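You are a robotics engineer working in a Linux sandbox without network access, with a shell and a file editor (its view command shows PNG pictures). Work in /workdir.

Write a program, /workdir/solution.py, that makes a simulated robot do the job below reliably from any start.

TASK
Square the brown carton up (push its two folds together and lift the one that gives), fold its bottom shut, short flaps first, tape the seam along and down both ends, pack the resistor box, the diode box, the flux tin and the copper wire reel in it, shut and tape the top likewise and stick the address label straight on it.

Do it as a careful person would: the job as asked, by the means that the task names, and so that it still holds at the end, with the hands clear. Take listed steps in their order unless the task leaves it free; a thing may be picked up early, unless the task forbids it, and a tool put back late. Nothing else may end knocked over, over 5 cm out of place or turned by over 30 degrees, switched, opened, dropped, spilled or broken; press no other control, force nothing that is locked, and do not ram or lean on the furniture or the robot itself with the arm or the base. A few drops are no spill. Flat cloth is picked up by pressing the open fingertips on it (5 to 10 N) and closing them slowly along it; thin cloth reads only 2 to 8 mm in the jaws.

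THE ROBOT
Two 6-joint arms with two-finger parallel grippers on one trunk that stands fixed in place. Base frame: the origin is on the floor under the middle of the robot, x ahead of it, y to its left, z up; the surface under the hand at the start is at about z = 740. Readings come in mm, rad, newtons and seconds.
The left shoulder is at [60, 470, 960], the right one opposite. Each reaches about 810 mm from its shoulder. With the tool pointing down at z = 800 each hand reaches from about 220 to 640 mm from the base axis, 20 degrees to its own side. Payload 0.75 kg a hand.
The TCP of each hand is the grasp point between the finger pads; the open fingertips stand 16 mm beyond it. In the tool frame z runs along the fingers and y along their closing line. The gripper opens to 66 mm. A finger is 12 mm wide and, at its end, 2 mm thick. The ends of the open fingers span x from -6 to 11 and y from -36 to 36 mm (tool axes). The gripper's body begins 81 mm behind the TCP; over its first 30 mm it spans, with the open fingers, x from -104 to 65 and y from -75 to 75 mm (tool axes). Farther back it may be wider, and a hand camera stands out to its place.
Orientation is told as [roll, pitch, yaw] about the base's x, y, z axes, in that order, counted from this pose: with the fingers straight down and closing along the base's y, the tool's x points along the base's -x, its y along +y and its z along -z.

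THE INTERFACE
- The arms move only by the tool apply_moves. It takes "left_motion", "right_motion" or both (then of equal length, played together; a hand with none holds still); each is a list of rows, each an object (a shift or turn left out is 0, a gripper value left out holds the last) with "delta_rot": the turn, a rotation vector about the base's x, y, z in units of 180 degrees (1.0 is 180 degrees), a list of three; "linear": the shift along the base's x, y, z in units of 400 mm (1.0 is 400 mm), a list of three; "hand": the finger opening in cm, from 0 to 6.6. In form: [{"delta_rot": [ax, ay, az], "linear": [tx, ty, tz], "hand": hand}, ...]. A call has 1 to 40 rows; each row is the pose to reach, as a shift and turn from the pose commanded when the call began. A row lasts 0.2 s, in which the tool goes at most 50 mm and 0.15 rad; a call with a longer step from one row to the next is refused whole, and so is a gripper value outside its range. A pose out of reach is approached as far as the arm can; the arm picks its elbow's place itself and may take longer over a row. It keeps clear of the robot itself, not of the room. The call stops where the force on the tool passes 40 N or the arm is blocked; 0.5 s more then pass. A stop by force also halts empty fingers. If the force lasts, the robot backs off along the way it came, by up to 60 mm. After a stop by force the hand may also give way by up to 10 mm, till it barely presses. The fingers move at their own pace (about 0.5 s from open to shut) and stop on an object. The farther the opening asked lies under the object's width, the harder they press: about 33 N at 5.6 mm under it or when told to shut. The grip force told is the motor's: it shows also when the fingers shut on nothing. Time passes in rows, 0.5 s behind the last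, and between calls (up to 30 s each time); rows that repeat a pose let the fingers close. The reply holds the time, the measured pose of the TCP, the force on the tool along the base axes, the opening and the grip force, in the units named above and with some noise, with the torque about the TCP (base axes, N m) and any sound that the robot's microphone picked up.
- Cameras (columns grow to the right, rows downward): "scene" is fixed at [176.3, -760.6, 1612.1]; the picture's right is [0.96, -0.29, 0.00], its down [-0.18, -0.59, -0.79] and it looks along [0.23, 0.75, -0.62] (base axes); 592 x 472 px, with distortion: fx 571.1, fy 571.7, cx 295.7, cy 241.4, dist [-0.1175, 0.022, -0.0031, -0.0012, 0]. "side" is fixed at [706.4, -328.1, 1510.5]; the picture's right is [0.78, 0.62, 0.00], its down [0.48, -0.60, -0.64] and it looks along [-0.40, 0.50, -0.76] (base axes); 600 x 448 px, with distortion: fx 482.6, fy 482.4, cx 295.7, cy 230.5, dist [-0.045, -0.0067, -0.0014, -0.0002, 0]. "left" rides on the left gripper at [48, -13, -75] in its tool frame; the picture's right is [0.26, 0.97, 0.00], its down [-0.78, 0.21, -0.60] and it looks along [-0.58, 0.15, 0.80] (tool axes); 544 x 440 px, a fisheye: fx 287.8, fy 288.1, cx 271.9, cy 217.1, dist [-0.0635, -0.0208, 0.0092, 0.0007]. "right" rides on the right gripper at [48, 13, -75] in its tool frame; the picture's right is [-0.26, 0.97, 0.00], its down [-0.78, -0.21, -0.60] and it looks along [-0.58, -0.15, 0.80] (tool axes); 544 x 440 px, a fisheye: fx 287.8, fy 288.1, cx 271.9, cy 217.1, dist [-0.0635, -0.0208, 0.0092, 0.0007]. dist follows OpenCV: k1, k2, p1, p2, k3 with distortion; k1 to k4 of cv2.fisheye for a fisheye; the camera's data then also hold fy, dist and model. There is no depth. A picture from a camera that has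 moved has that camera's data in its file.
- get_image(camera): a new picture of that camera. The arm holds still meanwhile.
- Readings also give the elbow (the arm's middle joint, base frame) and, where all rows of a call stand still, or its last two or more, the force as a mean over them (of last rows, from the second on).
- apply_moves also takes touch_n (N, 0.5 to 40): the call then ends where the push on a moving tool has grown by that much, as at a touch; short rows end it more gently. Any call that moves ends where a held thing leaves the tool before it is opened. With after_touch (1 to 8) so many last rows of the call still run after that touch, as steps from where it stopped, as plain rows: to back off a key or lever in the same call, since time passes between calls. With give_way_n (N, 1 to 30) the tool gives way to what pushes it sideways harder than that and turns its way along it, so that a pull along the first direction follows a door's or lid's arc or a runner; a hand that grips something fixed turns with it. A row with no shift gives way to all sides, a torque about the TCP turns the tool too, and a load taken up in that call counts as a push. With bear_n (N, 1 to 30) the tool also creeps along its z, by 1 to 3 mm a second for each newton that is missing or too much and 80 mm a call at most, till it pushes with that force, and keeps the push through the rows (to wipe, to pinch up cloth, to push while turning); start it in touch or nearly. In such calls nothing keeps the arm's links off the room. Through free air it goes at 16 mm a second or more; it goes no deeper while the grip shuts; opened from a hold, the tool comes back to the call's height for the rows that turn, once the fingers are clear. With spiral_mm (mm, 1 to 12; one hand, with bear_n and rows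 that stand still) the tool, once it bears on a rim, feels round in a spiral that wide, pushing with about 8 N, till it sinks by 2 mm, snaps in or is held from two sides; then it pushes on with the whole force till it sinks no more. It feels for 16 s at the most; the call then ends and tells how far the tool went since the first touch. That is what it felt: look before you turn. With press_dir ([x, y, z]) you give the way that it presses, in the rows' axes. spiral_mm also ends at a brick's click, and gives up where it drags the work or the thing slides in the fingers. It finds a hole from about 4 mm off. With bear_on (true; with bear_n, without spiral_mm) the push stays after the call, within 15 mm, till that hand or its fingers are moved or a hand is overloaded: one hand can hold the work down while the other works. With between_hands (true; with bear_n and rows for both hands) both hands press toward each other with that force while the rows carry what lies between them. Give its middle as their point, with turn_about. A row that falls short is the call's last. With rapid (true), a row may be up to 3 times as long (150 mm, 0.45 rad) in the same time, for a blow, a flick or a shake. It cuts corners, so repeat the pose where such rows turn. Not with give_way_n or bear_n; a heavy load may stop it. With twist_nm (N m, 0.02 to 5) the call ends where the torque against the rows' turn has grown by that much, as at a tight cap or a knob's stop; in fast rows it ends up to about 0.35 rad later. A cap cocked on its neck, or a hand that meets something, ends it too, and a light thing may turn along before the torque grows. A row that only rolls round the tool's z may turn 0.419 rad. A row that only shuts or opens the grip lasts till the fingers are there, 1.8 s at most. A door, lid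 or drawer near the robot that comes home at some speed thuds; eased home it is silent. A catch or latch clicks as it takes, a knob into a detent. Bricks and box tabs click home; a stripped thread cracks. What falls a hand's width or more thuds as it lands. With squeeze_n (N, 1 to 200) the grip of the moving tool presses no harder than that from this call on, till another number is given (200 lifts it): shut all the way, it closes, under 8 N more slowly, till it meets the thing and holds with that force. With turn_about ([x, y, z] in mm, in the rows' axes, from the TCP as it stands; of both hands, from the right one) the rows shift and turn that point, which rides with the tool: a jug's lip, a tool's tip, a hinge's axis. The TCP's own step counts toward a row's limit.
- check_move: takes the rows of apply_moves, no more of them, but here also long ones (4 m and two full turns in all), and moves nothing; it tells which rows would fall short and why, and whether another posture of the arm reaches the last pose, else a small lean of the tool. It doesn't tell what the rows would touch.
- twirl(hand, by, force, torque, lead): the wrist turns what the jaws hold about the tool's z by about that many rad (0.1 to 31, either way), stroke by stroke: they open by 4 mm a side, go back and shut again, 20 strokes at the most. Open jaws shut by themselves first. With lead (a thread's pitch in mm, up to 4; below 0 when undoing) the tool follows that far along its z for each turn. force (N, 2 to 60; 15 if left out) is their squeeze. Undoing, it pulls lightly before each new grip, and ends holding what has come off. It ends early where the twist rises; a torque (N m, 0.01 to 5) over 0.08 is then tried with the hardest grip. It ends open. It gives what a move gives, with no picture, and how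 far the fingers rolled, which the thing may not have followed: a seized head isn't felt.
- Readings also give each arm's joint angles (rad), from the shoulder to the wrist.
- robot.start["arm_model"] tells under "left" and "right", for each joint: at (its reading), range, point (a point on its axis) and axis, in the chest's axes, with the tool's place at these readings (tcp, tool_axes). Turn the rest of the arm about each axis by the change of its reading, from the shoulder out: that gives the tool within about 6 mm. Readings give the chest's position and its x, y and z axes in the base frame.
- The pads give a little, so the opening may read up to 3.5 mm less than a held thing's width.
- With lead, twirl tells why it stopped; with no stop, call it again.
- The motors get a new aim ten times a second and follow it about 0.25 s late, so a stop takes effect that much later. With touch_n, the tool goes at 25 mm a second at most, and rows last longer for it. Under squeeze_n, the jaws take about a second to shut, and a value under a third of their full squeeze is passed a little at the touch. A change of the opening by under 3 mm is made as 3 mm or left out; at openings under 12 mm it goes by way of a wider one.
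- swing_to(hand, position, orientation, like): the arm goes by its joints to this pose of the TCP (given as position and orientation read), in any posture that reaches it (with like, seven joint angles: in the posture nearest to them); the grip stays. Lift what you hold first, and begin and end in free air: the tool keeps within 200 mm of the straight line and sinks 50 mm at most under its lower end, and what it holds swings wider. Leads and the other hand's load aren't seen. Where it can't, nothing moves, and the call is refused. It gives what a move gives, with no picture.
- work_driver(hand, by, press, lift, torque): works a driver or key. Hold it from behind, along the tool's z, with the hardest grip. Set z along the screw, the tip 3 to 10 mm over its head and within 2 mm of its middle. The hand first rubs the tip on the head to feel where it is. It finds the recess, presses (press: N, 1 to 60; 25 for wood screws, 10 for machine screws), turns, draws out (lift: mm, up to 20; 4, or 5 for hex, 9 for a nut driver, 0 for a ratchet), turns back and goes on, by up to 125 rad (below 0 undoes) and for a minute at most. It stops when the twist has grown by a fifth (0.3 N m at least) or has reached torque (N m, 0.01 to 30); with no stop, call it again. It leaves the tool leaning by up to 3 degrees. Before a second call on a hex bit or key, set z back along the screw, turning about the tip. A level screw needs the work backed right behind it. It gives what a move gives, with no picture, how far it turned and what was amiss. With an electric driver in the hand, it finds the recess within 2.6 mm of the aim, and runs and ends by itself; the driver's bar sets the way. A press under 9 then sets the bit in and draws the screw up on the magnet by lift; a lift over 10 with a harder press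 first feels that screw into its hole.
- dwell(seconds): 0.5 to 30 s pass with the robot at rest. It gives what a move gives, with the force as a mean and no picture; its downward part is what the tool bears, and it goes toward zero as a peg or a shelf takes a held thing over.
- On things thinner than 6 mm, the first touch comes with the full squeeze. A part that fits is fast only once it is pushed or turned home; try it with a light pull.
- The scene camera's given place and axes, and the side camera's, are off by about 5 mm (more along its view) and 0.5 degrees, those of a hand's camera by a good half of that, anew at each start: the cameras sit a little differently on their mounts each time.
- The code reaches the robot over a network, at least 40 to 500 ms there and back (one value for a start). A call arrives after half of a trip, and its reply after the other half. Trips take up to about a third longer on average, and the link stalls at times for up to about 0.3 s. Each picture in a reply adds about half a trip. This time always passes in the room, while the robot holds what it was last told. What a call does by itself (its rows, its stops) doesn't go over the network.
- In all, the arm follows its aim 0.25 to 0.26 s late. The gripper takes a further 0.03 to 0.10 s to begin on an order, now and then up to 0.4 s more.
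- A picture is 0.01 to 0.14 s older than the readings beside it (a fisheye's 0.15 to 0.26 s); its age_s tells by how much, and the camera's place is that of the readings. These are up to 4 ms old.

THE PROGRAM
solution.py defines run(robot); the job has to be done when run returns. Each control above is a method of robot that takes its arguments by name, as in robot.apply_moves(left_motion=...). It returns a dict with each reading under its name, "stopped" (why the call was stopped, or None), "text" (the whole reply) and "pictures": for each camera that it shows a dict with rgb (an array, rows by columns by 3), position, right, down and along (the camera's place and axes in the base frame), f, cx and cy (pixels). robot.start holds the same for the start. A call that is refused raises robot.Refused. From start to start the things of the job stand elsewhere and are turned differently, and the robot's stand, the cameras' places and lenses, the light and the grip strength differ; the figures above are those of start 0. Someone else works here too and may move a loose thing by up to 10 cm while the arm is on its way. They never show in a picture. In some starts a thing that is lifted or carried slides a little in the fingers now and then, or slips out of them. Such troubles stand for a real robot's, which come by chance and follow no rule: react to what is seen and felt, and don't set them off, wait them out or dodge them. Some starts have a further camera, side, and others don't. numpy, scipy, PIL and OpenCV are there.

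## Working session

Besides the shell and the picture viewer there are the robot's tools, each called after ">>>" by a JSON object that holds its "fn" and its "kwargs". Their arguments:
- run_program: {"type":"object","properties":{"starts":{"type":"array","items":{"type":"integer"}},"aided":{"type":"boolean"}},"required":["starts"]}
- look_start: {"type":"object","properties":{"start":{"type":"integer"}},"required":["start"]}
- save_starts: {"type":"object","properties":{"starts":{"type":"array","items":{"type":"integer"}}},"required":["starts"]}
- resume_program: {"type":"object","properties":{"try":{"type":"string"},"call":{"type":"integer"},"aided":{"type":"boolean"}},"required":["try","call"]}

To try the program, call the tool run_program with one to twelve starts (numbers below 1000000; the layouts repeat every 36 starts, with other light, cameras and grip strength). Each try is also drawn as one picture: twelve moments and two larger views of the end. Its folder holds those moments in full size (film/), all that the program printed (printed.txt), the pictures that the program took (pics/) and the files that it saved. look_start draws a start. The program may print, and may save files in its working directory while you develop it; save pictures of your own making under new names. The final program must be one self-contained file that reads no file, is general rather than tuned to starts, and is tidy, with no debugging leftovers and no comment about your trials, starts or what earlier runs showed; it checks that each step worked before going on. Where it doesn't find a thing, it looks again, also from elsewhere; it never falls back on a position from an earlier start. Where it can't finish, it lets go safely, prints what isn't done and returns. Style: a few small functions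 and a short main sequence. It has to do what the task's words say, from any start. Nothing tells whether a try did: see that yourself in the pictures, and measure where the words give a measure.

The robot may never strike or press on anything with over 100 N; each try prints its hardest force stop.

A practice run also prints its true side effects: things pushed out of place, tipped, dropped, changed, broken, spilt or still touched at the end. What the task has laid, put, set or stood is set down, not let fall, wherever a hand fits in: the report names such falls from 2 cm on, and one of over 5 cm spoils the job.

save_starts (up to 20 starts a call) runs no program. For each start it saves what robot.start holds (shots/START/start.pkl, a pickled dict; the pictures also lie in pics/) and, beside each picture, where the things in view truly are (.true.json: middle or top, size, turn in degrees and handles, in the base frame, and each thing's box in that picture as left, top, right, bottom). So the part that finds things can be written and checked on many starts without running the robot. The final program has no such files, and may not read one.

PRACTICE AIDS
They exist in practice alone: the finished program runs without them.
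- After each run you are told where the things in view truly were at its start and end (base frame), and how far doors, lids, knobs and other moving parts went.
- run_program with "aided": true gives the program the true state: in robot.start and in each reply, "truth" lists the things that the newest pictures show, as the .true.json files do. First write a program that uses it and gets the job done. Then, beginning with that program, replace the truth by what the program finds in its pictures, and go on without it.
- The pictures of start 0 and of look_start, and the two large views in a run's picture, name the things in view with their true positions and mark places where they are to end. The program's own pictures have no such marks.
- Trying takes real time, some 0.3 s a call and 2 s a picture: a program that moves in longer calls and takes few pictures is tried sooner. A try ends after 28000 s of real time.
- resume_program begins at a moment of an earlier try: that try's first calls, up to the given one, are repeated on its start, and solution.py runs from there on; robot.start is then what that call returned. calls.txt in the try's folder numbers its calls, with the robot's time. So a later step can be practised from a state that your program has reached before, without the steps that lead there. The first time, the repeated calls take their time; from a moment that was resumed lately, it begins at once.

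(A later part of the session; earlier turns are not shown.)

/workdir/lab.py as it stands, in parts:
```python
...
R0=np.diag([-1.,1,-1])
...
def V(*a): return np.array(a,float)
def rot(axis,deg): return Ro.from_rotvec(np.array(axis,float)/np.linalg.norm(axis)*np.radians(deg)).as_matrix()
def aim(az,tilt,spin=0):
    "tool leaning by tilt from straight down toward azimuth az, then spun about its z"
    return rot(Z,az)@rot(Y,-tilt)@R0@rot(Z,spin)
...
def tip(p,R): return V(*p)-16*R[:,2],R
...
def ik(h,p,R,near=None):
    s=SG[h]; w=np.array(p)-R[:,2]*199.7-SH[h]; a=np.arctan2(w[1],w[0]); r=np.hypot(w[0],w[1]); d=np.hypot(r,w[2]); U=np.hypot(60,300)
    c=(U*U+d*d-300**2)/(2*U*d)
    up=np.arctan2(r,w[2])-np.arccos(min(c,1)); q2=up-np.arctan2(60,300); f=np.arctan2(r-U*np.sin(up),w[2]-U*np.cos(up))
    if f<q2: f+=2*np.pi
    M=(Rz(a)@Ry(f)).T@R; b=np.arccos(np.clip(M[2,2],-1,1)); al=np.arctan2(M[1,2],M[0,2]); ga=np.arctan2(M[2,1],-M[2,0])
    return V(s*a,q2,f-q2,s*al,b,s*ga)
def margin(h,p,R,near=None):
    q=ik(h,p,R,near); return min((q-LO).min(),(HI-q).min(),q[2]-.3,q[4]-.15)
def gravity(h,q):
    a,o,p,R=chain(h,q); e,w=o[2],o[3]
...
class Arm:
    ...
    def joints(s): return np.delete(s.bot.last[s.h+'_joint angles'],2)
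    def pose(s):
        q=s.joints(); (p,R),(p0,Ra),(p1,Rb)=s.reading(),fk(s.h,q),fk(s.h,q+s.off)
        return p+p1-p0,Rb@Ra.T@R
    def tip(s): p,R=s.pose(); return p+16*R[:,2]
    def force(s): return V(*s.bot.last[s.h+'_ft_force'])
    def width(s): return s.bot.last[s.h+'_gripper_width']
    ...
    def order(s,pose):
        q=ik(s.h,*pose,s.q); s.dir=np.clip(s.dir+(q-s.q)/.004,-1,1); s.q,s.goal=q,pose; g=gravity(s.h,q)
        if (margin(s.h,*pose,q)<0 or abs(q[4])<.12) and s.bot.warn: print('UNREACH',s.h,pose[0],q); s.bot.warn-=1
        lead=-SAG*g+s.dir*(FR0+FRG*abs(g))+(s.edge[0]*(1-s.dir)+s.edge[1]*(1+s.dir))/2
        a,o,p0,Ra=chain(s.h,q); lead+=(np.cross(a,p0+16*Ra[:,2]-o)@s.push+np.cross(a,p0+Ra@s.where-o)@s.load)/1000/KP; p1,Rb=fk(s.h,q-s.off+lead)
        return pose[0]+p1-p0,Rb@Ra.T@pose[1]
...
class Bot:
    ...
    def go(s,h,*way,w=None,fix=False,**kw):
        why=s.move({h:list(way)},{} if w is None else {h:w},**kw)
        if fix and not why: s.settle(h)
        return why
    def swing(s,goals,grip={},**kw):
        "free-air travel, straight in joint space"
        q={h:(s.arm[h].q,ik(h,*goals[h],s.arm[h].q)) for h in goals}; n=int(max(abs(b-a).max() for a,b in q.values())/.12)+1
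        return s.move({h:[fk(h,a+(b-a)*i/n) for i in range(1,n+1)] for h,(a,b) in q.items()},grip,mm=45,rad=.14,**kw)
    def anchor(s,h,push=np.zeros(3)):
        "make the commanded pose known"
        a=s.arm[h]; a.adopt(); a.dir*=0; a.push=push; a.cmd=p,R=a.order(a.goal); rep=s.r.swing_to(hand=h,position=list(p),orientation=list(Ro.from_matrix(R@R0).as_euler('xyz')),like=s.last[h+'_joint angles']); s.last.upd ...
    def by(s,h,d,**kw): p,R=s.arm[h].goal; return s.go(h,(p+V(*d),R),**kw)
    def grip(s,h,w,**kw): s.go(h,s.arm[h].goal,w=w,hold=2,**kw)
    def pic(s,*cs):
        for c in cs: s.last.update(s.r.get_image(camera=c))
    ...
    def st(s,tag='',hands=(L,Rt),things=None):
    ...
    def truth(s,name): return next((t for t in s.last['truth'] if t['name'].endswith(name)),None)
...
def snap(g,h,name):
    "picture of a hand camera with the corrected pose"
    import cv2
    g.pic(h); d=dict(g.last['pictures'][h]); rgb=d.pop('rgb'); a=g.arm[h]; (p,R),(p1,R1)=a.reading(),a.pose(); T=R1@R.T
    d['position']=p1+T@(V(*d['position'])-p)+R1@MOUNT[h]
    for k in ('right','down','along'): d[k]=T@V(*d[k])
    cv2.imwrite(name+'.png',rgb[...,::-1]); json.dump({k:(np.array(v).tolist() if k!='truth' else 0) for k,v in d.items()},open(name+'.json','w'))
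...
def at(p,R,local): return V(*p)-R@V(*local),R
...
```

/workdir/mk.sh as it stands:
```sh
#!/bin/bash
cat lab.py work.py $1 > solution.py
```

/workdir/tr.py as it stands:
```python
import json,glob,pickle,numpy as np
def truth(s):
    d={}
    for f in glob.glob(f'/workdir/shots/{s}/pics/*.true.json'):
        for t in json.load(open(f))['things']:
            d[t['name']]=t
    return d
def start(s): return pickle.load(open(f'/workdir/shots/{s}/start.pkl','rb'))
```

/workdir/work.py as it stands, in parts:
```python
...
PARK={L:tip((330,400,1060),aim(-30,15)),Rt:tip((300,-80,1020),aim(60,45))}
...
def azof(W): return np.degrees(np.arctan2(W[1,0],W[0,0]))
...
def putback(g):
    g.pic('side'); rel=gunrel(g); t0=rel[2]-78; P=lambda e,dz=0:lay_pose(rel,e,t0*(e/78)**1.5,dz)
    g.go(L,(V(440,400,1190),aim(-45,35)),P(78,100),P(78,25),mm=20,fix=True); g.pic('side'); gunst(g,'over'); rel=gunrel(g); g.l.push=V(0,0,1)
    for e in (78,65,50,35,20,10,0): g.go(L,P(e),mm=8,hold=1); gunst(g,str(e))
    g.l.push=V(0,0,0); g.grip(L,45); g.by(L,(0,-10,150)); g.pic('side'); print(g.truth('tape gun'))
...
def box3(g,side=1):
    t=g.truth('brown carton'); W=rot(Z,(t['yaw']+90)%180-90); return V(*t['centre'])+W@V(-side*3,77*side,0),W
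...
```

View /workdir/v/a.png

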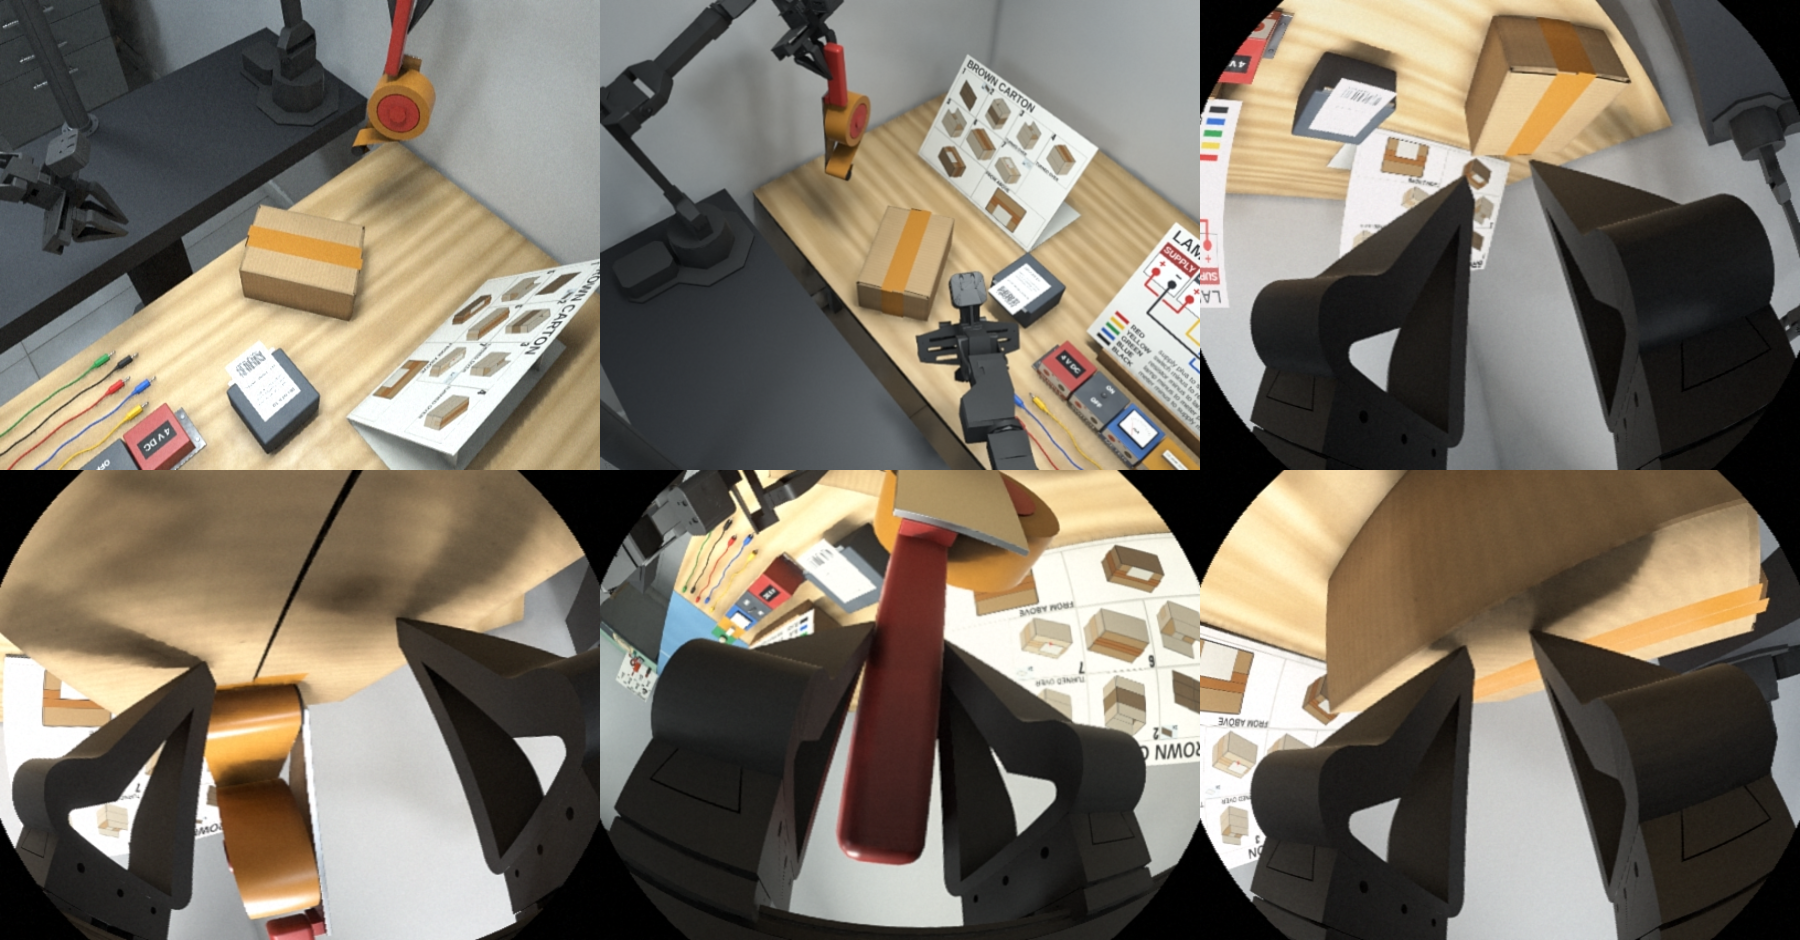

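```bash
cd /workdir
tail -1 runs/081_start13/calls.txt; cat >> work.py <<'E'
def pull(g,c,W,d):
    P=lambda y,z:at(c+W@V(0,y,z),W@aim(-90,-12),(9,0,16))
    g.swing({L:P(-100,130)},{L:66}); g.go(L,P(-100,70),fix=True); g.go(L,P(-95,35),P(-79,35),P(-79+d,35),mm=10,hold=1); g.st('pulled',(L,)); g.go(L,P(-99+d,45),P(-99+d,130))
def lab_pose(p,az,pitch): return V(*p),aim(az,90-pitch,SP)
SP=90
def labsay(g,tag):
    g.pic('side'); t=g.truth('address label'); p,R=g.rt.pose()
    print(tag,'t%.0f'%g.last['t'],p.round(),'w%.1f f%.0f'%(g.rt.width(),g.last['right_finger_force']),g.rt.force().round(),t and (t['centre'],t['yaw'],t['tilt'],t['size'],((V(*t['centre'])-p)@R).round()))
E
cat > /tmp/t.py <<'E'
exec(open('lab.py').read()); exec(open('work.py').read())
for SP in (90,-90):
  for p,az in (((490,-25,815),0),((480,74,815),0),((560,-60,815),19),((500,-20,815),-30),((330,215,855),36)):
    P=lab_pose(p,az,25); print(SP,p,az,ik(Rt,*P),round(margin(Rt,*P),2),P[1][:,0])
W=rot(Z,36); c=V(407,191,792)
for y in (-100,20): print(ik(L,*at(c+W@V(0,y,35),W@aim(-90,-12),(9,0,16))))
E
python /tmp/t.py; python - <<'E'
import sys; sys.path.insert(0,'/workdir')
from tr import *
print(truth(13)['address label'], truth(13).get('label feeder'))
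E
```

```text
575 936.1 s get_image
90 (490, -25, 815) 0 [ 1.06  0.94  1.32 -1.51  0.91 -2.59] 0.28 [-0.  1. -0.]
90 (480, 74, 815) 0 [ 1.16  1.31  0.54 -1.21  1.09 -3.05] -0.09 [-0.  1. -0.]
90 (560, -60, 815) 19 [ 0.82  0.86  1.48 -2.12  0.52 -2.31] 0.36 [-0.33  0.95 -0.  ]
90 (500, -20, 815) -30 [ 1.09  1.47  0.2  -1.13  1.57 -3.03] -0.25 [ 0.5   0.87 -0.  ]
90 (330, 215, 855) 36 [ 1.36  1.2   0.63 -1.19  0.71  3.02] 0.03 [-0.59  0.81 -0.  ]
-90 (490, -25, 815) 0 [ 1.06  0.94  1.32 -1.51  0.91  0.55] 0.28 [-0. -1. -0.]
-90 (480, 74, 815) 0 [ 1.16  1.31  0.54 -1.21  1.09  0.09] -0.09 [-0. -1. -0.]
-90 (560, -60, 815) 19 [ 0.82  0.86  1.48 -2.12  0.52  0.83] 0.36 [ 0.33 -0.95 -0.  ]
-90 (500, -20, 815) -30 [ 1.09  1.47  0.2  -1.13  1.57  0.11] -0.25 [-0.5  -0.87 -0.  ]
-90 (330, 215, 855) 36 [ 1.36  1.2   0.63 -1.19  0.71 -0.12] 0.03 [ 0.59 -0.81 -0.  ]
[ 0.74  1.1   0.48 -0.04  1.76 -0.2 ]
[ 0.7   0.58  1.49 -0.05  1.28 -0.23]
{'name': 'address label', 'centre': [545.0, -25.0, 815.0], 'size': [76.0, 114.0, 0.0], 'yaw': -90.0, 'tilt': 0, 'foot_top_z': [814.0, 816.0]} None
```

```bash
cd /workdir && cat >> work.py <<'E'
def lab_pose(c,az,d=(0,0,0),p=20,psi=50):
    W=rot(Z,az); return tip(c+W@(V(-42,-15,0)+V(*d)),W@rot(Y,p)@aim(psi,90,SP))
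SP=-90
E
cat > /tmp/t.py <<'E'
exec(open('lab.py').read()); exec(open('work.py').read())
for SP in (90,-90):
  for p,az in (((545,-25,815),0),((525,74,815),0),((610,-60,815),19),((545,-45,815),-30),((355,240,850),36),((410,160,850),36)):
    P=lab_pose(V(*p),az); print(SP,p,az,ik(Rt,*P),round(margin(Rt,*P),2),P[1][:,0],(P[0]+P[1]@V(0,77,-105))[2].round(),(P[0]+P[1]@V(0,-77,-105))[2].round(),(P[0]+P[1]@V(-120,0,-95)).round(),(P[0]+P[1]@V(75,0,-85)).round())
E
python /tmp/t.py
```

```text
90 (545, -25, 815) 0 [ 0.7   0.82  1.8   2.88  0.84 -1.16] 0.18 [-0.72  0.64  0.26] 914.0 769.0 [ 522. -202.  808.] [388. -69. 857.]
90 (525, 74, 815) 0 [ 0.89  0.92  1.53  3.13  0.66 -1.29] -0.07 [-0.72  0.64  0.26] 914.0 769.0 [ 502. -103.  808.] [368.  30. 857.]
90 (610, -60, 815) 19 [ 0.39  0.96  1.44  2.    0.93 -0.62] 0.27 [-0.89  0.37  0.26] 914.0 769.0 [ 646. -235.  808.] [ 476. -153.  857.]
90 (545, -45, 815) -30 [ 0.97  0.85  1.7  -2.37  0.88 -1.71] 0.37 [-0.3   0.92  0.26] 914.0 769.0 [ 437. -187.  808.] [387.  -5. 857.]
90 (355, 240, 850) 36 [ 1.06  1.01  1.17  2.19  0.58 -0.54] 0.21 [-0.96  0.1   0.26] 949.0 804.0 [441.  83. 843.] [254. 112. 892.]
90 (410, 160, 850) 36 [ 0.88  0.91  1.39  2.11  0.76 -0.58] 0.31 [-0.96  0.1   0.26] 949.0 804.0 [496.   3. 843.] [309.  32. 892.]
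-90 (545, -25, 815) 0 [0.7  0.82 1.8  2.88 0.84 1.98] 0.18 [ 0.72 -0.64 -0.26] 769.0 914.0 [350. -48. 871.] [ 496. -166.  818.]
-90 (525, 74, 815) 0 [0.89 0.92 1.53 3.13 0.66 1.85] -0.07 [ 0.72 -0.64 -0.26] 769.0 914.0 [330.  51. 871.] [476. -67. 818.]
-90 (610, -60, 815) 19 [0.39 0.96 1.44 2.   0.93 2.52] 0.27 [ 0.89 -0.37 -0.26] 769.0 914.0 [ 433. -145.  871.] [ 609. -209.  818.]
-90 (545, -45, 815) -30 [ 0.97  0.85  1.7  -2.37  0.88  1.44] 0.37 [ 0.3  -0.92 -0.26] 769.0 914.0 [364.  33. 871.] [ 432. -142.  818.]
-90 (355, 240, 850) 36 [1.06 1.01 1.17 2.19 0.58 2.6 ] 0.21 [ 0.96 -0.1  -0.26] 804.0 949.0 [210. 107. 906.] [398.  97. 853.]
-90 (410, 160, 850) 36 [0.88 0.91 1.39 2.11 0.76 2.56] 0.31 [ 0.96 -0.1  -0.26] 804.0 949.0 [265.  27. 906.] [453.  17. 853.]
```

```bash
cd /workdir && python - <<'E'
s=open('lab.py').read()
s=s.replace("    return V(s*a,q2,f-q2,s*al,b,s*ga)\n","    if near is not None and near[4]<0: al,b,ga=al-np.copysign(np.pi,al),-b,ga-np.copysign(np.pi,ga)\n    return V(s*a,q2,f-q2,s*al,b,s*ga)\n")
s=s.replace("q[2]-.3,q[4]-.15)\ndef gravity","q[2]-.3,abs(q[4])-.15)\ndef gravity")
s=s.replace("    def by(s,h,d","""    def jump(s,h,pose,side):
        a=s.arm[h]; a.q=ik(h,*pose,V(0,0,0,0,side,0)); a.dir*=0; a.cmd=p,R=a.order(pose)
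        s.last.update(s.r.swing_to(hand=h,position=list(p),orientation=list(Ro.from_matrix(R@R0).as_euler('xyz')),like=list(np.insert(a.q,2,0))))
    def by(s,h,d""")
open('lab.py','w').write(s)
E
cat > e33.py <<'E'
def run(robot):
    g=Bot(robot); g.l.off=np.radians([1.91,0.95,-0.3,-4.03,-1.8,2.12]); g.rt.off=np.radians([0.34,0.65,0.3,-2.65,0.33,-4.77]); g.anchor(L,V(0,0,4.5)); g.anchor(Rt)
    putback(g); g.swing({L:PARK[L]}); g.pic('side'); c,W=box3(g); pull(g,c,W,90); g.swing({L:PARK[L]}); g.pic('side')
    t=g.truth('address label'); P=lambda *d:lab_pose(V(*t['centre']),t['yaw']+90,d)
    g.jump(Rt,P(-45,-45,120),-1); print(g.rt.joints(),g.rt.q); g.go(Rt,P(-35,-40,15),w=24,fix=True); labsay(g,'pre'); snap(g,Rt,'right0')
    g.go(Rt,P(-20,-24,3),mm=6,fix=True); g.go(Rt,P(0,0,0),mm=5,fix=True); labsay(g,'in'); g.grip(Rt,0); labsay(g,'grip'); snap(g,Rt,'right1')
    for d in ((-5,0,8),(-12,0,25),(-25,0,50),(-40,0,90)): g.go(Rt,P(*d),mm=5,hold=1); labsay(g,str(d))
    g.pic('scene'); snap(g,Rt,'right2')
E
./mk.sh e33.py
```

```text
(no output)
```

>>> {"fn": "resume_program", "kwargs": {"try": "081_start13", "call": 575, "aided": true}}

```text
start 13: the program ran to its end; ended at 1011 s after 55 calls; force stops 0; side effects: pc label is still touched; picture: runs/082_start13/film.png
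truly, at the start (base frame, mm): resistor box middle [296.0, 14.0, 755.0], turned 74.0 degrees; brown carton inside top [395.0, 345.0, 818.0], turned -90.0 degrees; diode box middle [450.0, 29.0, 754.0], turned 63.0 degrees; flux tin middle [406.0, -80.0, 753.0], turned -90.0 degrees; copper wire reel middle [320.0, -96.0, 756.0], turned -90.0 degrees; address label middle [545.0, -25.0, 815.0], turned -90.0 degrees; brown carton left bottom flap middle [355.0, 380.0, 748.0], turned to 0.0 degrees (shut 90.0, open 0.0); brown carton front bottom flap middle [351.0, 345.0, 742.0], turned to 0.0 degrees (shut 90.0, open 0.0); brown carton left wall middle [440.0, 380.0, 748.0], turned to 2.0 degrees (shut 90.0, open 0.0); brown carton back bottom flap middle [351.0, 195.0, 751.0], turned to 0.0 degrees (shut 90.0, open 0.0); brown carton right bottom flap middle [355.0, 160.0, 744.0], turned to -0.0 degrees (shut 90.0, open 0.0); red tape gun middle [443.0, 550.0, 769.0], turned 0.0 degrees; brown carton left top flap middle [525.0, 380.0, 748.0], turned to 0.0 degrees (shut 90.0, open 0.0); black banana plug middle [329.0, -191.0, 746.0], turned 90.0 degrees; brown carton front top flap middle [529.0, 345.0, 742.0], turned to 0.0 degrees (shut 90.0, open 0.0); brown carton back wall middle [440.0, 195.0, 751.0], turned to 178.0 degrees (shut 90.0, open 0.0)
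truly, at the end (base frame, mm): brown carton middle [401.0, 204.0, 792.0], turned -144.0 degrees; brown carton inside top [355.0, 266.0, 748.0], turned -144.0 degrees; address label middle [497.0, -24.0, 887.0], turned -90.0 degrees; label feeder middle [571.0, -25.0, 777.0], turned -90.0 degrees; blue banana plug middle [391.0, -188.0, 746.0], turned 90.0 degrees; yellow banana plug middle [422.0, -222.0, 746.0], turned 90.0 degrees; black banana plug middle [329.0, -191.0, 746.0], turned 90.0 degrees; brown carton back top flap middle [328.0, 294.0, 843.0], turned to 90.2 degrees (shut 90.0, open 0.0); red banana plug middle [360.0, -226.0, 746.0], turned 90.0 degrees; brown carton left top flap middle [413.0, 307.0, 836.0], turned to 95.1 degrees (shut 90.0, open 0.0); green banana plug middle [298.0, -224.0, 746.0], turned 90.0 degrees; brown carton back wall middle [305.0, 324.0, 792.0], turned to 92.3 degrees (shut 90.0, open 0.0); brown carton front top flap middle [378.0, 235.0, 843.0], turned to 90.4 degrees (shut 90.0, open 0.0); brown carton right top flap middle [293.0, 222.0, 835.0], turned to 95.5 degrees (shut 90.0, open 0.0); brown carton left wall middle [443.0, 331.0, 792.0], turned to 87.7 degrees (shut 90.0, open 0.0); brown carton right wall middle [263.0, 198.0, 792.0], turned to 87.7 degrees (shut 90.0, open 0.0)
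truly, parts that move: brown carton left bottom flap turns from 90 (shut) to 0 (open) degrees: 0 at the start, 0 to 89.7 on the way, 89.7 at the end; brown carton front bottom flap turns from 90 (shut) to 0 (open) degrees: 0 at the start, 0 to 0 on the way, 0 at the end; brown carton left wall turns from 90 (shut) to 0 (open) degrees: 2 at the start, 2 to 87.7 on the way, 87.7 at the end; brown carton back bottom flap turns from 90 (shut) to 0 (open) degrees: 0 at the start, 0 to 0 on the way, 0 at the end; brown carton right bottom flap turns from 90 (shut) to 0 (open) degrees: -0 at the start, -0 to -0 on the way, -0 at the end; brown carton left top flap turns from 90 (shut) to 0 (open) degrees: 0 at the start, 0 to 95.2 on the way, 95.1 at the end; brown carton front top flap turns from 90 (shut) to 0 (open) degrees: 0 at the start, 0 to 90.5 on the way, 90.4 at the end; brown carton back wall turns from 90 (shut) to 0 (open) degrees: 178 at the start, 92.3 to 178 on the way, 92.3 at the end
over t947 roller 610,503,782 rel 131,-36,199 a124 b-1 e 1,1,2 F 7,2,-3 T -16,26,-4 w22.0 f22
78 t949 roller 610,494,753 rel 131,-35,200 a124 b-1 e 3,0,3 F 0,0,4 T -25,15,-4 w22.0 f22
65 t951 roller 542,487,753 rel 117,-42,208 a119 b-2 e 0,1,-11 F 6,1,4 T -35,-42,9 w22.0 f22
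50 t954 roller 574,475,759 rel -28,-57,230 a83 b-6 e 1,0,-8 F 4,1,4 T -60,-61,-9 w23.0 f22
35 t956 roller 582,482,764 rel -138,-46,184 a52 b-3 e 2,3,-3 F 1,-1,2 T -43,-30,-14 w22.3 f22
20 t959 roller 578,497,768 rel -204,-33,101 a26 b0 e 4,0,1 F 1,1,1 T -27,-14,0 w21.8 f22
10 t961 roller 573,499,769 rel -221,-32,47 a12 b1 e 3,0,1 F 2,0,2 T -23,-15,-1 w21.8 f22
0 t963 roller 567,500,769 rel -225,-31,-3 a-0 b1 e 3,0,-1 F 0,-1,9 T -35,-2,-10 w21.8 f22
{'name': 'red tape gun', 'centre': [424.0, 550.0, 769.0], 'size': [307.0, 125.0, 58.0], 'yaw': 0.0, 'tilt': 0, 'foot_top_z': [740.0, 798.0], 'handles': [[331.0, 532.0, 769.0]]}
UNREACH left [462.72 107.56 931.67] [ 0.75  1.09  0.2  -0.05  2.06 -0.21]
UNREACH left [467.97 102.69 903.73] [ 0.75  1.12  0.24 -0.04  1.99 -0.21]
UNREACH left [473.22  97.82 875.78] [ 0.75  1.19  0.2  -0.04  1.96 -0.21]
pulled t982 |l 404,190,826 e2,1,-1 F7,-6,-1 w66 | [carton 401,204,792 y-144.0 t90] bt90 ft90 lt95 lw87@443,331,792 rt95 rw87@263,198,792
[ 0.68  0.33  2.1  -0.28 -0.71 -1.01] [ 0.69  0.36  2.12 -0.33 -0.71 -1.1 ]
pre t995 [458. -92. 834.] w24.1 f0 [ 0.  0. -3.] ([545.0, -25.0, 815.0], -90.0, 0, [76.0, 114.0, 0.0], array([ 25., -11., 108.]))
in t999 [494. -53. 818.] w24.1 f0 [-5. -5.  3.] ([545.0, -25.0, 815.0], -90.0, 0, [76.0, 114.0, 0.0], array([ 20., -15.,  53.]))
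grip t1001 [495. -52. 821.] w0.4 f22 [ -8. -10.   8.] ([547.0, -24.0, 821.0], -91.0, 0, [76.0, 114.0, 0.0], array([ 19., -17.,  53.]))
(-5, 0, 8) t1003 [489. -53. 828.] w0.4 f22 [ 5.  3. -4.] ([540.0, -25.0, 825.0], -91.0, 9, [76.0, 114.0, 0.0], array([ 19., -15.,  53.]))
(-12, 0, 25) t1005 [482. -52. 845.] w0.4 f22 [ 5.  3. -5.] ([531.0, -24.0, 833.0], -91.0, 20, [76.0, 114.0, 0.0], array([20., -5., 54.]))
(-25, 0, 50) t1007 [469. -53. 869.] w0.4 f22 [ 4.  3. -4.] ([513.0, -25.0, 846.0], -90.0, 34, [76.0, 114.0, 0.0], array([19.,  7., 53.]))
(-40, 0, 90) t1010 [454. -52. 910.] w0.4 f22 [ 4.  3. -3.] ([497.0, -24.0, 887.0], -90.0, 34, [76.0, 114.0, 0.0], array([18.,  7., 53.]))
```

```bash
cd /workdir && python - <<'E'
import cv2,glob,numpy as np
d='runs/082_start13/'
S=sorted(glob.glob(d+'pics/*side.png')); C=sorted(glob.glob(d+'pics/*scene.png'))
def crop(f,b): im=cv2.imread(f)[b[1]:b[3],b[0]:b[2]]; return cv2.resize(im,(600,470),interpolation=cv2.INTER_CUBIC)
ims=[crop(S[-5],(140,250,380,440)),crop(S[-1],(140,250,380,440)),crop(C[-1],(300,180,540,370))]+[cv2.resize(cv2.imread(d+'right%d.png'%i),(600,470)) for i in range(3)]
cv2.imwrite('v/a.png',np.vstack([np.hstack(ims[:3]),np.hstack(ims[3:])]))
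E
tail -1 runs/082_start13/calls.txt
```

```text
630 1010.6 s get_image
```

View /workdir/v/a.png

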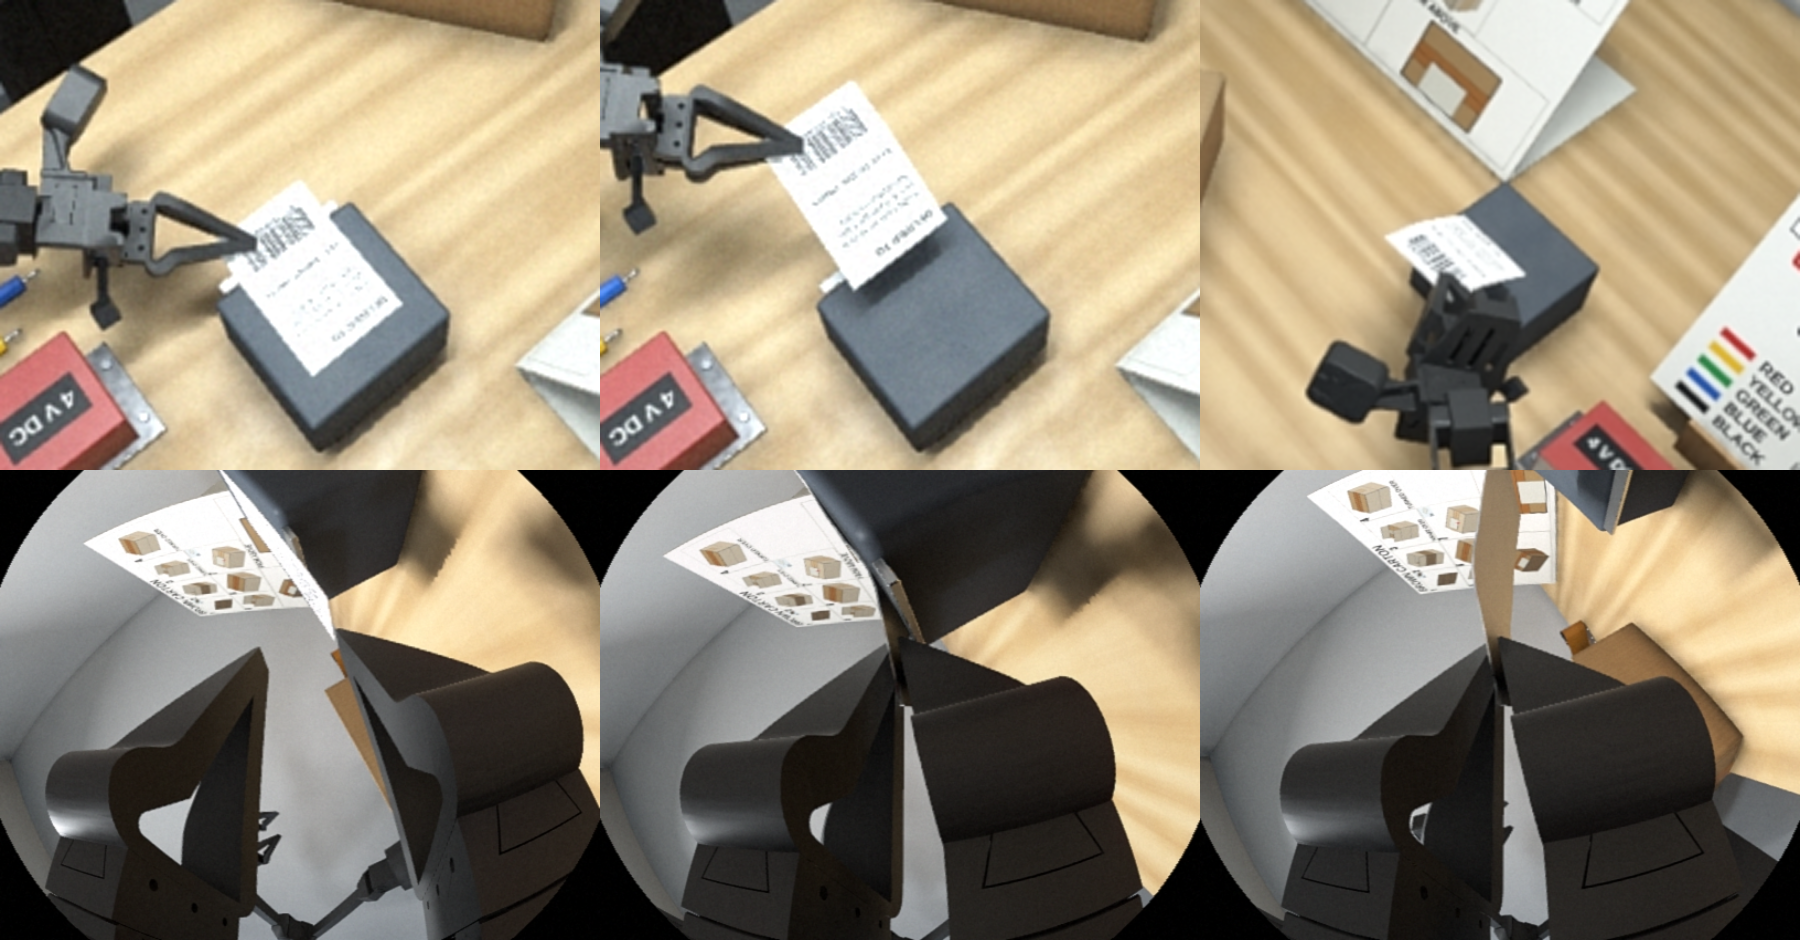

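```bash
cd /workdir && cat > e34.py <<'E'
def run(robot):
    g=Bot(robot); g.l.off=np.radians([1.91,0.95,-0.3,-4.03,-1.8,2.12]); g.rt.off=np.radians([0.34,0.65,0.3,-2.65,0.33,-4.77]); g.anchor(L); g.anchor(Rt)
    g.pic('side'); c,W=box3(g); m=c+W@V(0,-32,56); P=lambda *d:lab_pose(m,azof(W),d); print(m)
    g.go(Rt,(g.rt.goal[0]+V(0,0,40),g.rt.goal[1]),P(12,0,100)); g.go(Rt,P(12,0,70),fix=True); labsay(g,'over')
    for d in ((12,0,55),(8,0,40),(4,0,25),(1,0,12),(0,0,4)): g.go(Rt,P(*d),mm=4,hold=1); labsay(g,str(d))
    Q=lambda x,z:tip(m+W@V(x,0,z),W@aim(-80,10))
    g.swing({L:Q(25,100)},{L:40}); g.go(L,Q(25,25),fix=True); g.go(L,Q(25,2),mm=5); g.l.push=V(0,0,-8); g.go(L,Q(25,-2),hold=3); labsay(g,'press')
    g.grip(Rt,12); labsay(g,'open'); g.go(Rt,P(-25,-30,8),mm=4,hold=1); labsay(g,'out'); g.go(Rt,P(-60,-90,60))
    g.l.push=V(0,0,0); g.go(L,Q(25,15),Q(-35,15)); labsay(g,'up'); g.l.push=V(0,0,-8); g.go(L,Q(-35,-2),mm=5,hold=3); g.l.push=V(0,0,0); g.go(L,Q(-35,100)); g.swing({L:PARK[L]}); labsay(g,'end'); g.pic('scene')
E
./mk.sh e34.py
```

```text
(no output)
```

>>> {"fn": "resume_program", "kwargs": {"try": "082_start13", "call": 630, "aided": true}}

```text
start 13: the program ran to its end; ended at 1052 s after 37 calls; force stops 0; side effects: none; picture: runs/083_start13/film.png
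truly, at the start (base frame, mm): resistor box middle [296.0, 14.0, 755.0], turned 74.0 degrees; brown carton inside top [395.0, 345.0, 818.0], turned -90.0 degrees; diode box middle [450.0, 29.0, 754.0], turned 63.0 degrees; flux tin middle [406.0, -80.0, 753.0], turned -90.0 degrees; copper wire reel middle [320.0, -96.0, 756.0], turned -90.0 degrees; address label middle [545.0, -25.0, 815.0], turned -90.0 degrees; brown carton left bottom flap middle [355.0, 380.0, 748.0], turned to 0.0 degrees (shut 90.0, open 0.0); brown carton front bottom flap middle [351.0, 345.0, 742.0], turned to 0.0 degrees (shut 90.0, open 0.0); brown carton left wall middle [440.0, 380.0, 748.0], turned to 2.0 degrees (shut 90.0, open 0.0); brown carton back bottom flap middle [351.0, 195.0, 751.0], turned to 0.0 degrees (shut 90.0, open 0.0); brown carton right bottom flap middle [355.0, 160.0, 744.0], turned to -0.0 degrees (shut 90.0, open 0.0); red tape gun middle [443.0, 550.0, 769.0], turned 0.0 degrees; brown carton left top flap middle [525.0, 380.0, 748.0], turned to 0.0 degrees (shut 90.0, open 0.0); black banana plug middle [329.0, -191.0, 746.0], turned 90.0 degrees; brown carton front top flap middle [529.0, 345.0, 742.0], turned to 0.0 degrees (shut 90.0, open 0.0); brown carton back wall middle [440.0, 195.0, 751.0], turned to 178.0 degrees (shut 90.0, open 0.0)
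truly, at the end (base frame, mm): brown carton middle [401.0, 204.0, 792.0], turned -144.0 degrees; brown carton inside top [355.0, 266.0, 748.0], turned -144.0 degrees; address label middle [370.0, 237.0, 845.0], turned -52.0 degrees; brown carton right top flap middle [293.0, 222.0, 835.0], turned to 95.5 degrees (shut 90.0, open 0.0); brown carton front top flap middle [378.0, 235.0, 843.0], turned to 90.4 degrees (shut 90.0, open 0.0); brown carton right wall middle [263.0, 198.0, 792.0], turned to 87.7 degrees (shut 90.0, open 0.0); brown carton back top flap middle [328.0, 294.0, 843.0], turned to 90.1 degrees (shut 90.0, open 0.0); brown carton front bottom flap middle [378.0, 235.0, 742.0], turned to 90.0 degrees (shut 90.0, open 0.0); brown carton left top flap middle [413.0, 307.0, 836.0], turned to 95.1 degrees (shut 90.0, open 0.0); brown carton back wall middle [305.0, 324.0, 792.0], turned to 92.3 degrees (shut 90.0, open 0.0); label feeder middle [571.0, -25.0, 777.0], turned -90.0 degrees; brown carton left wall middle [443.0, 331.0, 792.0], turned to 87.7 degrees (shut 90.0, open 0.0); black banana plug middle [329.0, -191.0, 746.0], turned 90.0 degrees; blue banana plug middle [391.0, -188.0, 746.0], turned 90.0 degrees; red banana plug middle [360.0, -226.0, 746.0], turned 90.0 degrees; green banana plug middle [298.0, -224.0, 746.0], turned 90.0 degrees
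truly, parts that move: brown carton left bottom flap turns from 90 (shut) to 0 (open) degrees: 0 at the start, 0 to 0 on the way, 0 at the end; brown carton front bottom flap turns from 90 (shut) to 0 (open) degrees: 0 at the start, 0 to 90 on the way, 90 at the end; brown carton left wall turns from 90 (shut) to 0 (open) degrees: 2 at the start, 2 to 87.7 on the way, 87.7 at the end; brown carton back bottom flap turns from 90 (shut) to 0 (open) degrees: 0 at the start, 0 to 0 on the way, 0 at the end; brown carton right bottom flap turns from 90 (shut) to 0 (open) degrees: -0 at the start, -0 to -0 on the way, -0 at the end; brown carton left top flap turns from 90 (shut) to 0 (open) degrees: 0 at the start, 0 to 95.1 on the way, 95.1 at the end; brown carton front top flap turns from 90 (shut) to 0 (open) degrees: 0 at the start, 0 to 90.4 on the way, 90.4 at the end; brown carton back wall turns from 90 (shut) to 0 (open) degrees: 178 at the start, 92.3 to 178 on the way, 92.3 at the end
[372.12 238.64 848.  ]
over t1021 [355. 193. 919.] w0.4 f22 [0. 2. 2.] ([373.0, 241.0, 892.0], -54.0, 35, [76.0, 114.0, 0.0], array([20., 11., 53.]))
(12, 0, 55) t1023 [354. 193. 903.] w0.4 f22 [-0.  0.  2.] ([372.0, 241.0, 876.0], -54.0, 36, [76.0, 114.0, 0.0], array([20., 10., 53.]))
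(8, 0, 40) t1025 [351. 191. 890.] w0.4 f23 [1. 2. 1.] ([372.0, 241.0, 869.0], -54.0, 28, [76.0, 114.0, 0.0], array([21.,  4., 54.]))
(4, 0, 25) t1027 [348. 188. 876.] w0.4 f22 [1. 2. 1.] ([372.0, 240.0, 861.0], -54.0, 18, [76.0, 114.0, 0.0], array([21., -4., 55.]))
(1, 0, 12) t1029 [346. 185. 862.] w0.4 f22 [1. 2. 1.] ([371.0, 238.0, 855.0], -54.0, 8, [76.0, 114.0, 0.0], array([ 21., -11.,  54.]))
(0, 0, 4) t1031 [345. 185. 859.] w0.4 f22 [ 0. -2.  5.] ([371.0, 238.0, 853.0], -54.0, 2, [76.0, 114.0, 0.0], array([ 21., -13.,  54.]))
press t1037 [346. 185. 858.] w0.4 f22 [0. 0. 6.] ([370.0, 238.0, 853.0], -53.0, 5, [76.0, 114.0, 0.0], array([ 20., -12.,  54.]))
open t1039 [347. 186. 863.] w10.3 f0 [2. 3. 9.] ([370.0, 238.0, 855.0], -52.0, 9, [76.0, 114.0, 0.0], array([19., -9., 54.]))
out t1042 [343. 146. 860.] w12.2 f0 [ 3.  7. -3.] ([370.0, 237.0, 849.0], -52.0, 3, [76.0, 114.0, 0.0], array([ 19., -16.,  93.]))
up t1045 [349.  76. 910.] w12.2 f0 [ 4.  6. -4.] ([370.0, 237.0, 845.0], -52.0, 0, [76.0, 114.0, 0.0], array([ 21.,  23., 172.]))
end t1051 [349.  75. 911.] w12.2 f0 [ 2.  3. -2.] ([370.0, 237.0, 845.0], -52.0, 0, [76.0, 114.0, 0.0], array([ 22.,  24., 173.]))
```

```bash
cd /workdir
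python - <<'E'
import cv2,glob,numpy as np
d='runs/083_start13/'
S=sorted(glob.glob(d+'pics/*side.png')); C=sorted(glob.glob(d+'pics/*scene.png'))
def crop(f,b): im=cv2.imread(f)[b[1]:b[3],b[0]:b[2]]; return cv2.resize(im,(600,470),interpolation=cv2.INTER_CUBIC)
ims=[crop(S[-5],(200,120,440,310)),crop(S[-1],(200,120,440,310)),crop(C[-1],(170,140,410,330))]
cv2.imwrite('v/a.png',np.hstack(ims))
E
cat calib.py; cat cam.py
```

```text
from lab import *
from cam import *
import itertools,pickle
from scipy.optimize import least_squares
def feats(v):
    g=cv2.cvtColor(v['cam'].rgb,cv2.COLOR_RGB2GRAY)
    k,d=cv2.SIFT_create(contrastThreshold=0.012).detectAndCompute(g,None)
    uv=np.array([x.pt for x in k])-0.25; sz=np.array([x.size for x in k]); c=v['cam']
    ok=(cv2.blur(g,(5,5))[uv[:,1].round().astype(int),uv[:,0].round().astype(int)]>0.3*np.percentile(g,80))&(np.hypot(uv[:,0]-c.cx,uv[:,1]-c.cy)<262)&(sz<14)
    v['uv'],v['sz']=uv[ok],sz[ok]; v['d']=np.sqrt(d/d.sum(1,keepdims=True))[ok]; v['ray']=c.ray(v['uv'])@c.R
def match(V):
    M=[]
    for i,j in itertools.combinations(range(len(V)),2):
        a,b=V[i],V[j]; S=a['d']@b['d'].T; n=np.arange(len(S)); o=S.argmax(1); best=S[n,o]; mut=S.argmax(0)[o]==n; S[n,o]=0
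        ok=mut&(1-best<0.6*(1-S.max(1)))&(np.linalg.norm(a['uv']-b['uv'][o],axis=1)>4)
        M+=[(i,x,j,y) for x,y in zip(n[ok],o[ok])]
    return np.array(M)
def pose(v,y):
    p0,Ra=fk(v['h'],v['q']); p1,Rb=fk(v['h'],v['q']+y[:6]); c=v['cam']
    return p1+Rb@(Ra.T@(c.p-p0)+y[6:9]), Rb@Ro.from_rotvec(y[9:12]).as_matrix()@Ra.T@c.R
SD=np.tile(np.r_[np.radians([1.2,1.2,1.2,3,2,4]),[2.5]*3,[.004]*3],2)
def solve(V,M,verbose=False):
    ra=np.array([V[i]['ray'][x] for i,x,_,_ in M]); rb=np.array([V[j]['ray'][y] for _,_,j,y in M]); I,J=M[:,0],M[:,2]
    sz=np.array([np.hypot(V[i]['sz'][x],V[j]['sz'][y]) for i,x,j,y in M])
    def geo(x):
        Y=(x*SD).reshape(2,12); PR=[pose(v,Y[int(v['h']==Rt)]) for v in V]; P=np.array([a for a,_ in PR]); R=np.array([b for _,b in PR])
        return P[I],P[J],np.einsum('nij,nj->ni',R[I],ra),np.einsum('nij,nj->ni',R[J],rb)
    def res(x):
        pa,pb,a,b=geo(x); t=pb-pa; na,nb=np.cross(t,a),np.cross(t,b)
        return (na*b).sum(1)/np.sqrt((na**2).sum(1)+(nb**2).sum(1))
    def points(x):
        pa,pb,a,b=geo(x); t=pb-pa; c=(a*b).sum(1); s=((t*a).sum(1)-c*(t*b).sum(1))/(1-c*c+1e-9)
        return pa+a*s[:,None],s,c
    x=np.zeros(24); cnt=np.bincount(I*100+J)[I*100+J]
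    for sc in [.06,.04,.03,.02,.012,.008,.005,.004,.003,.002,.002,.002,.002]:
        r=res(x); Jm=np.stack([(res(x+1e-3*e)-r)/1e-3 for e in np.eye(24)],1); X,s,c=points(x)
        w=1/(1+(r/sc)**2)**2/sc**2*((s>60)&(s<1200))/(1+cnt/60)/(1+(sz/8)**2)
        H=Jm.T@(Jm*w[:,None])+np.eye(24); x=x-np.linalg.solve(H,Jm.T@(w*r)+x)
    if verbose: print('n',len(M),'inl',(abs(r)<.003).mean().round(2),'med',np.median(abs(r[abs(r)<.006]))*288)
    return (x*SD).reshape(2,12),np.linalg.inv(H),X[(abs(r)<.002)&(c<.9)]
def show(Y):
    for y in Y: print('   ',np.degrees(y[:6]).round(2),y[6:9].round(1),np.degrees(y[9:]).round(2))
TEST={L:[([400,300,760],aim(0,0)),([450,520,770],aim(0,0)),([380,100,850],aim(-50,30)),([380,250,1050],aim(0,90,90))],Rt:[([400,80,760],aim(60,42)),([330,-80,760],aim(0,0)),([380,160,850],aim(60,55))]}
def dev(Y,Z):
    return np.array([np.linalg.norm(fk(h,ik(h,np.array(p),R)+Y[k,:6])[0]-fk(h,ik(h,np.array(p),R)+Z[k,:6])[0]) for k,h in enumerate((L,Rt)) for p,R in TEST[h]]).round(1)
if __name__=='__main__':
  np.set_printoptions(precision=2,suppress=True,linewidth=170)
  for s in (13,1,6):
    st,log=pickle.load(open(f'runs/006_start{s}/log.pkl','rb'))
    V=[dict(h=e['h'],q=np.delete(e['r'][e['h']+'_joint angles'],2),cam=Cam(e['pic'])) for e in log if e['kind']=='still']
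    for v in V: feats(v)
    Y,C,X=solve(V,match(V),True); show(Y); print('nominal',dev(Y,Y*0))
    t=X[(abs(X[:,2]-745)<20)&(X[:,0]>260)]; print(np.histogram(t[:,2],np.arange(730,762,2))[0])
    for k in range(3):
        W=V[k::3]; Z,_,_=solve(W,match(W)); print(dev(Y,Z))
import json,cv2,numpy as np
class Cam:
    def __init__(s,d,rgb=None):
        s.p=np.array(d['position'],float); R=np.array([d['right'],d['down'],d['along']],float).T
        u,_,v=np.linalg.svd(R); s.R=u@v
        s.fx,s.fy,s.cx,s.cy=d['f'],d.get('fy',d['f']),d['cx'],d['cy']; s.k=np.array(d.get('dist',[0]*5),float); s.fish=d.get('model')=='fisheye'
        s.rgb=d.get('rgb') if rgb is None else rgb
    def proj(s,P):
        q=(np.asarray(P,float)-s.p)@s.R
        if s.fish:
            r=np.hypot(q[...,0],q[...,1])+1e-9; t=np.arctan2(r,q[...,2]); t2=t*t; k=s.k
            d=t*(1+t2*(k[0]+t2*(k[1]+t2*(k[2]+t2*k[3]))))/r
            x,y=q[...,0]*d,q[...,1]*d
        else:
            a,b=q[...,0]/q[...,2],q[...,1]/q[...,2]; r2=a*a+b*b; k=s.k
            d=1+r2*(k[0]+r2*(k[1]+r2*k[4])); x=a*d+2*k[2]*a*b+k[3]*(r2+2*a*a); y=b*d+k[2]*(r2+2*b*b)+2*k[3]*a*b
        return np.stack([x*s.fx+s.cx,y*s.fy+s.cy],-1)
    def ray(s,uv):
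        uv=np.asarray(uv,float); x=(uv[...,0]-s.cx)/s.fx; y=(uv[...,1]-s.cy)/s.fy; k=s.k
        if s.fish:
            rd=np.hypot(x,y)+1e-9; t=rd.copy()
            for _ in range(12):
                t2=t*t; t=rd/(1+t2*(k[0]+t2*(k[1]+t2*(k[2]+t2*k[3]))))
            d=np.stack([x/rd*np.sin(t),y/rd*np.sin(t),np.cos(t)],-1)
        else:
            a,b=x.copy(),y.copy()
            for _ in range(12):
                r2=a*a+b*b; d=1+r2*(k[0]+r2*(k[1]+r2*k[4]))
                a,b=(x-2*k[2]*a*b-k[3]*(r2+2*a*a))/d,(y-k[2]*(r2+2*b*b)-2*k[3]*a*b)/d
            d=np.stack([a,b,np.ones_like(a)],-1); d/=np.linalg.norm(d,axis=-1,keepdims=True)
        return d@s.R.T
    def onz(s,uv,z):
        d=s.ray(uv); return s.p+d*((z-s.p[2])/d[...,2])[...,None]
    def ortho(s,x0,x1,y0,y1,z,res=1.):
        X,Y=np.meshgrid(np.arange(x1,x0,-res),np.arange(y1,y0,-res),indexing='ij')
        uv=s.proj(np.stack([X,Y,np.full_like(X,z)],-1)).astype(np.float32)
        return cv2.remap(s.rgb,uv[...,0],uv[...,1],cv2.INTER_CUBIC)
def load(path):
    path=path[:-4] if path.endswith('.png') else path
    return Cam(json.load(open(path+'.json')),cv2.imread(path+'.png')[...,::-1].copy())
def grid(im,x0,x1,y0,y1,res,step=50):
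    im=im.copy()
    for x in range(int(np.ceil(x0/step))*step,int(x1),step):
        r=min(len(im)-1,int((x1-x)/res)); im[r,::4]=(0,255,255); cv2.putText(im,str(x),(0,r),0,.4,(0,255,255))
    for y in range(int(np.ceil(y0/step))*step,int(y1),step):
        c=min(im.shape[1]-1,int((y1-y)/res)); im[::4,c]=(0,255,255); cv2.putText(im,str(y),(c,10),0,.4,(0,255,255))
    return im
def save(f,im): cv2.imwrite(f,np.ascontiguousarray(im[...,::-1]))
```

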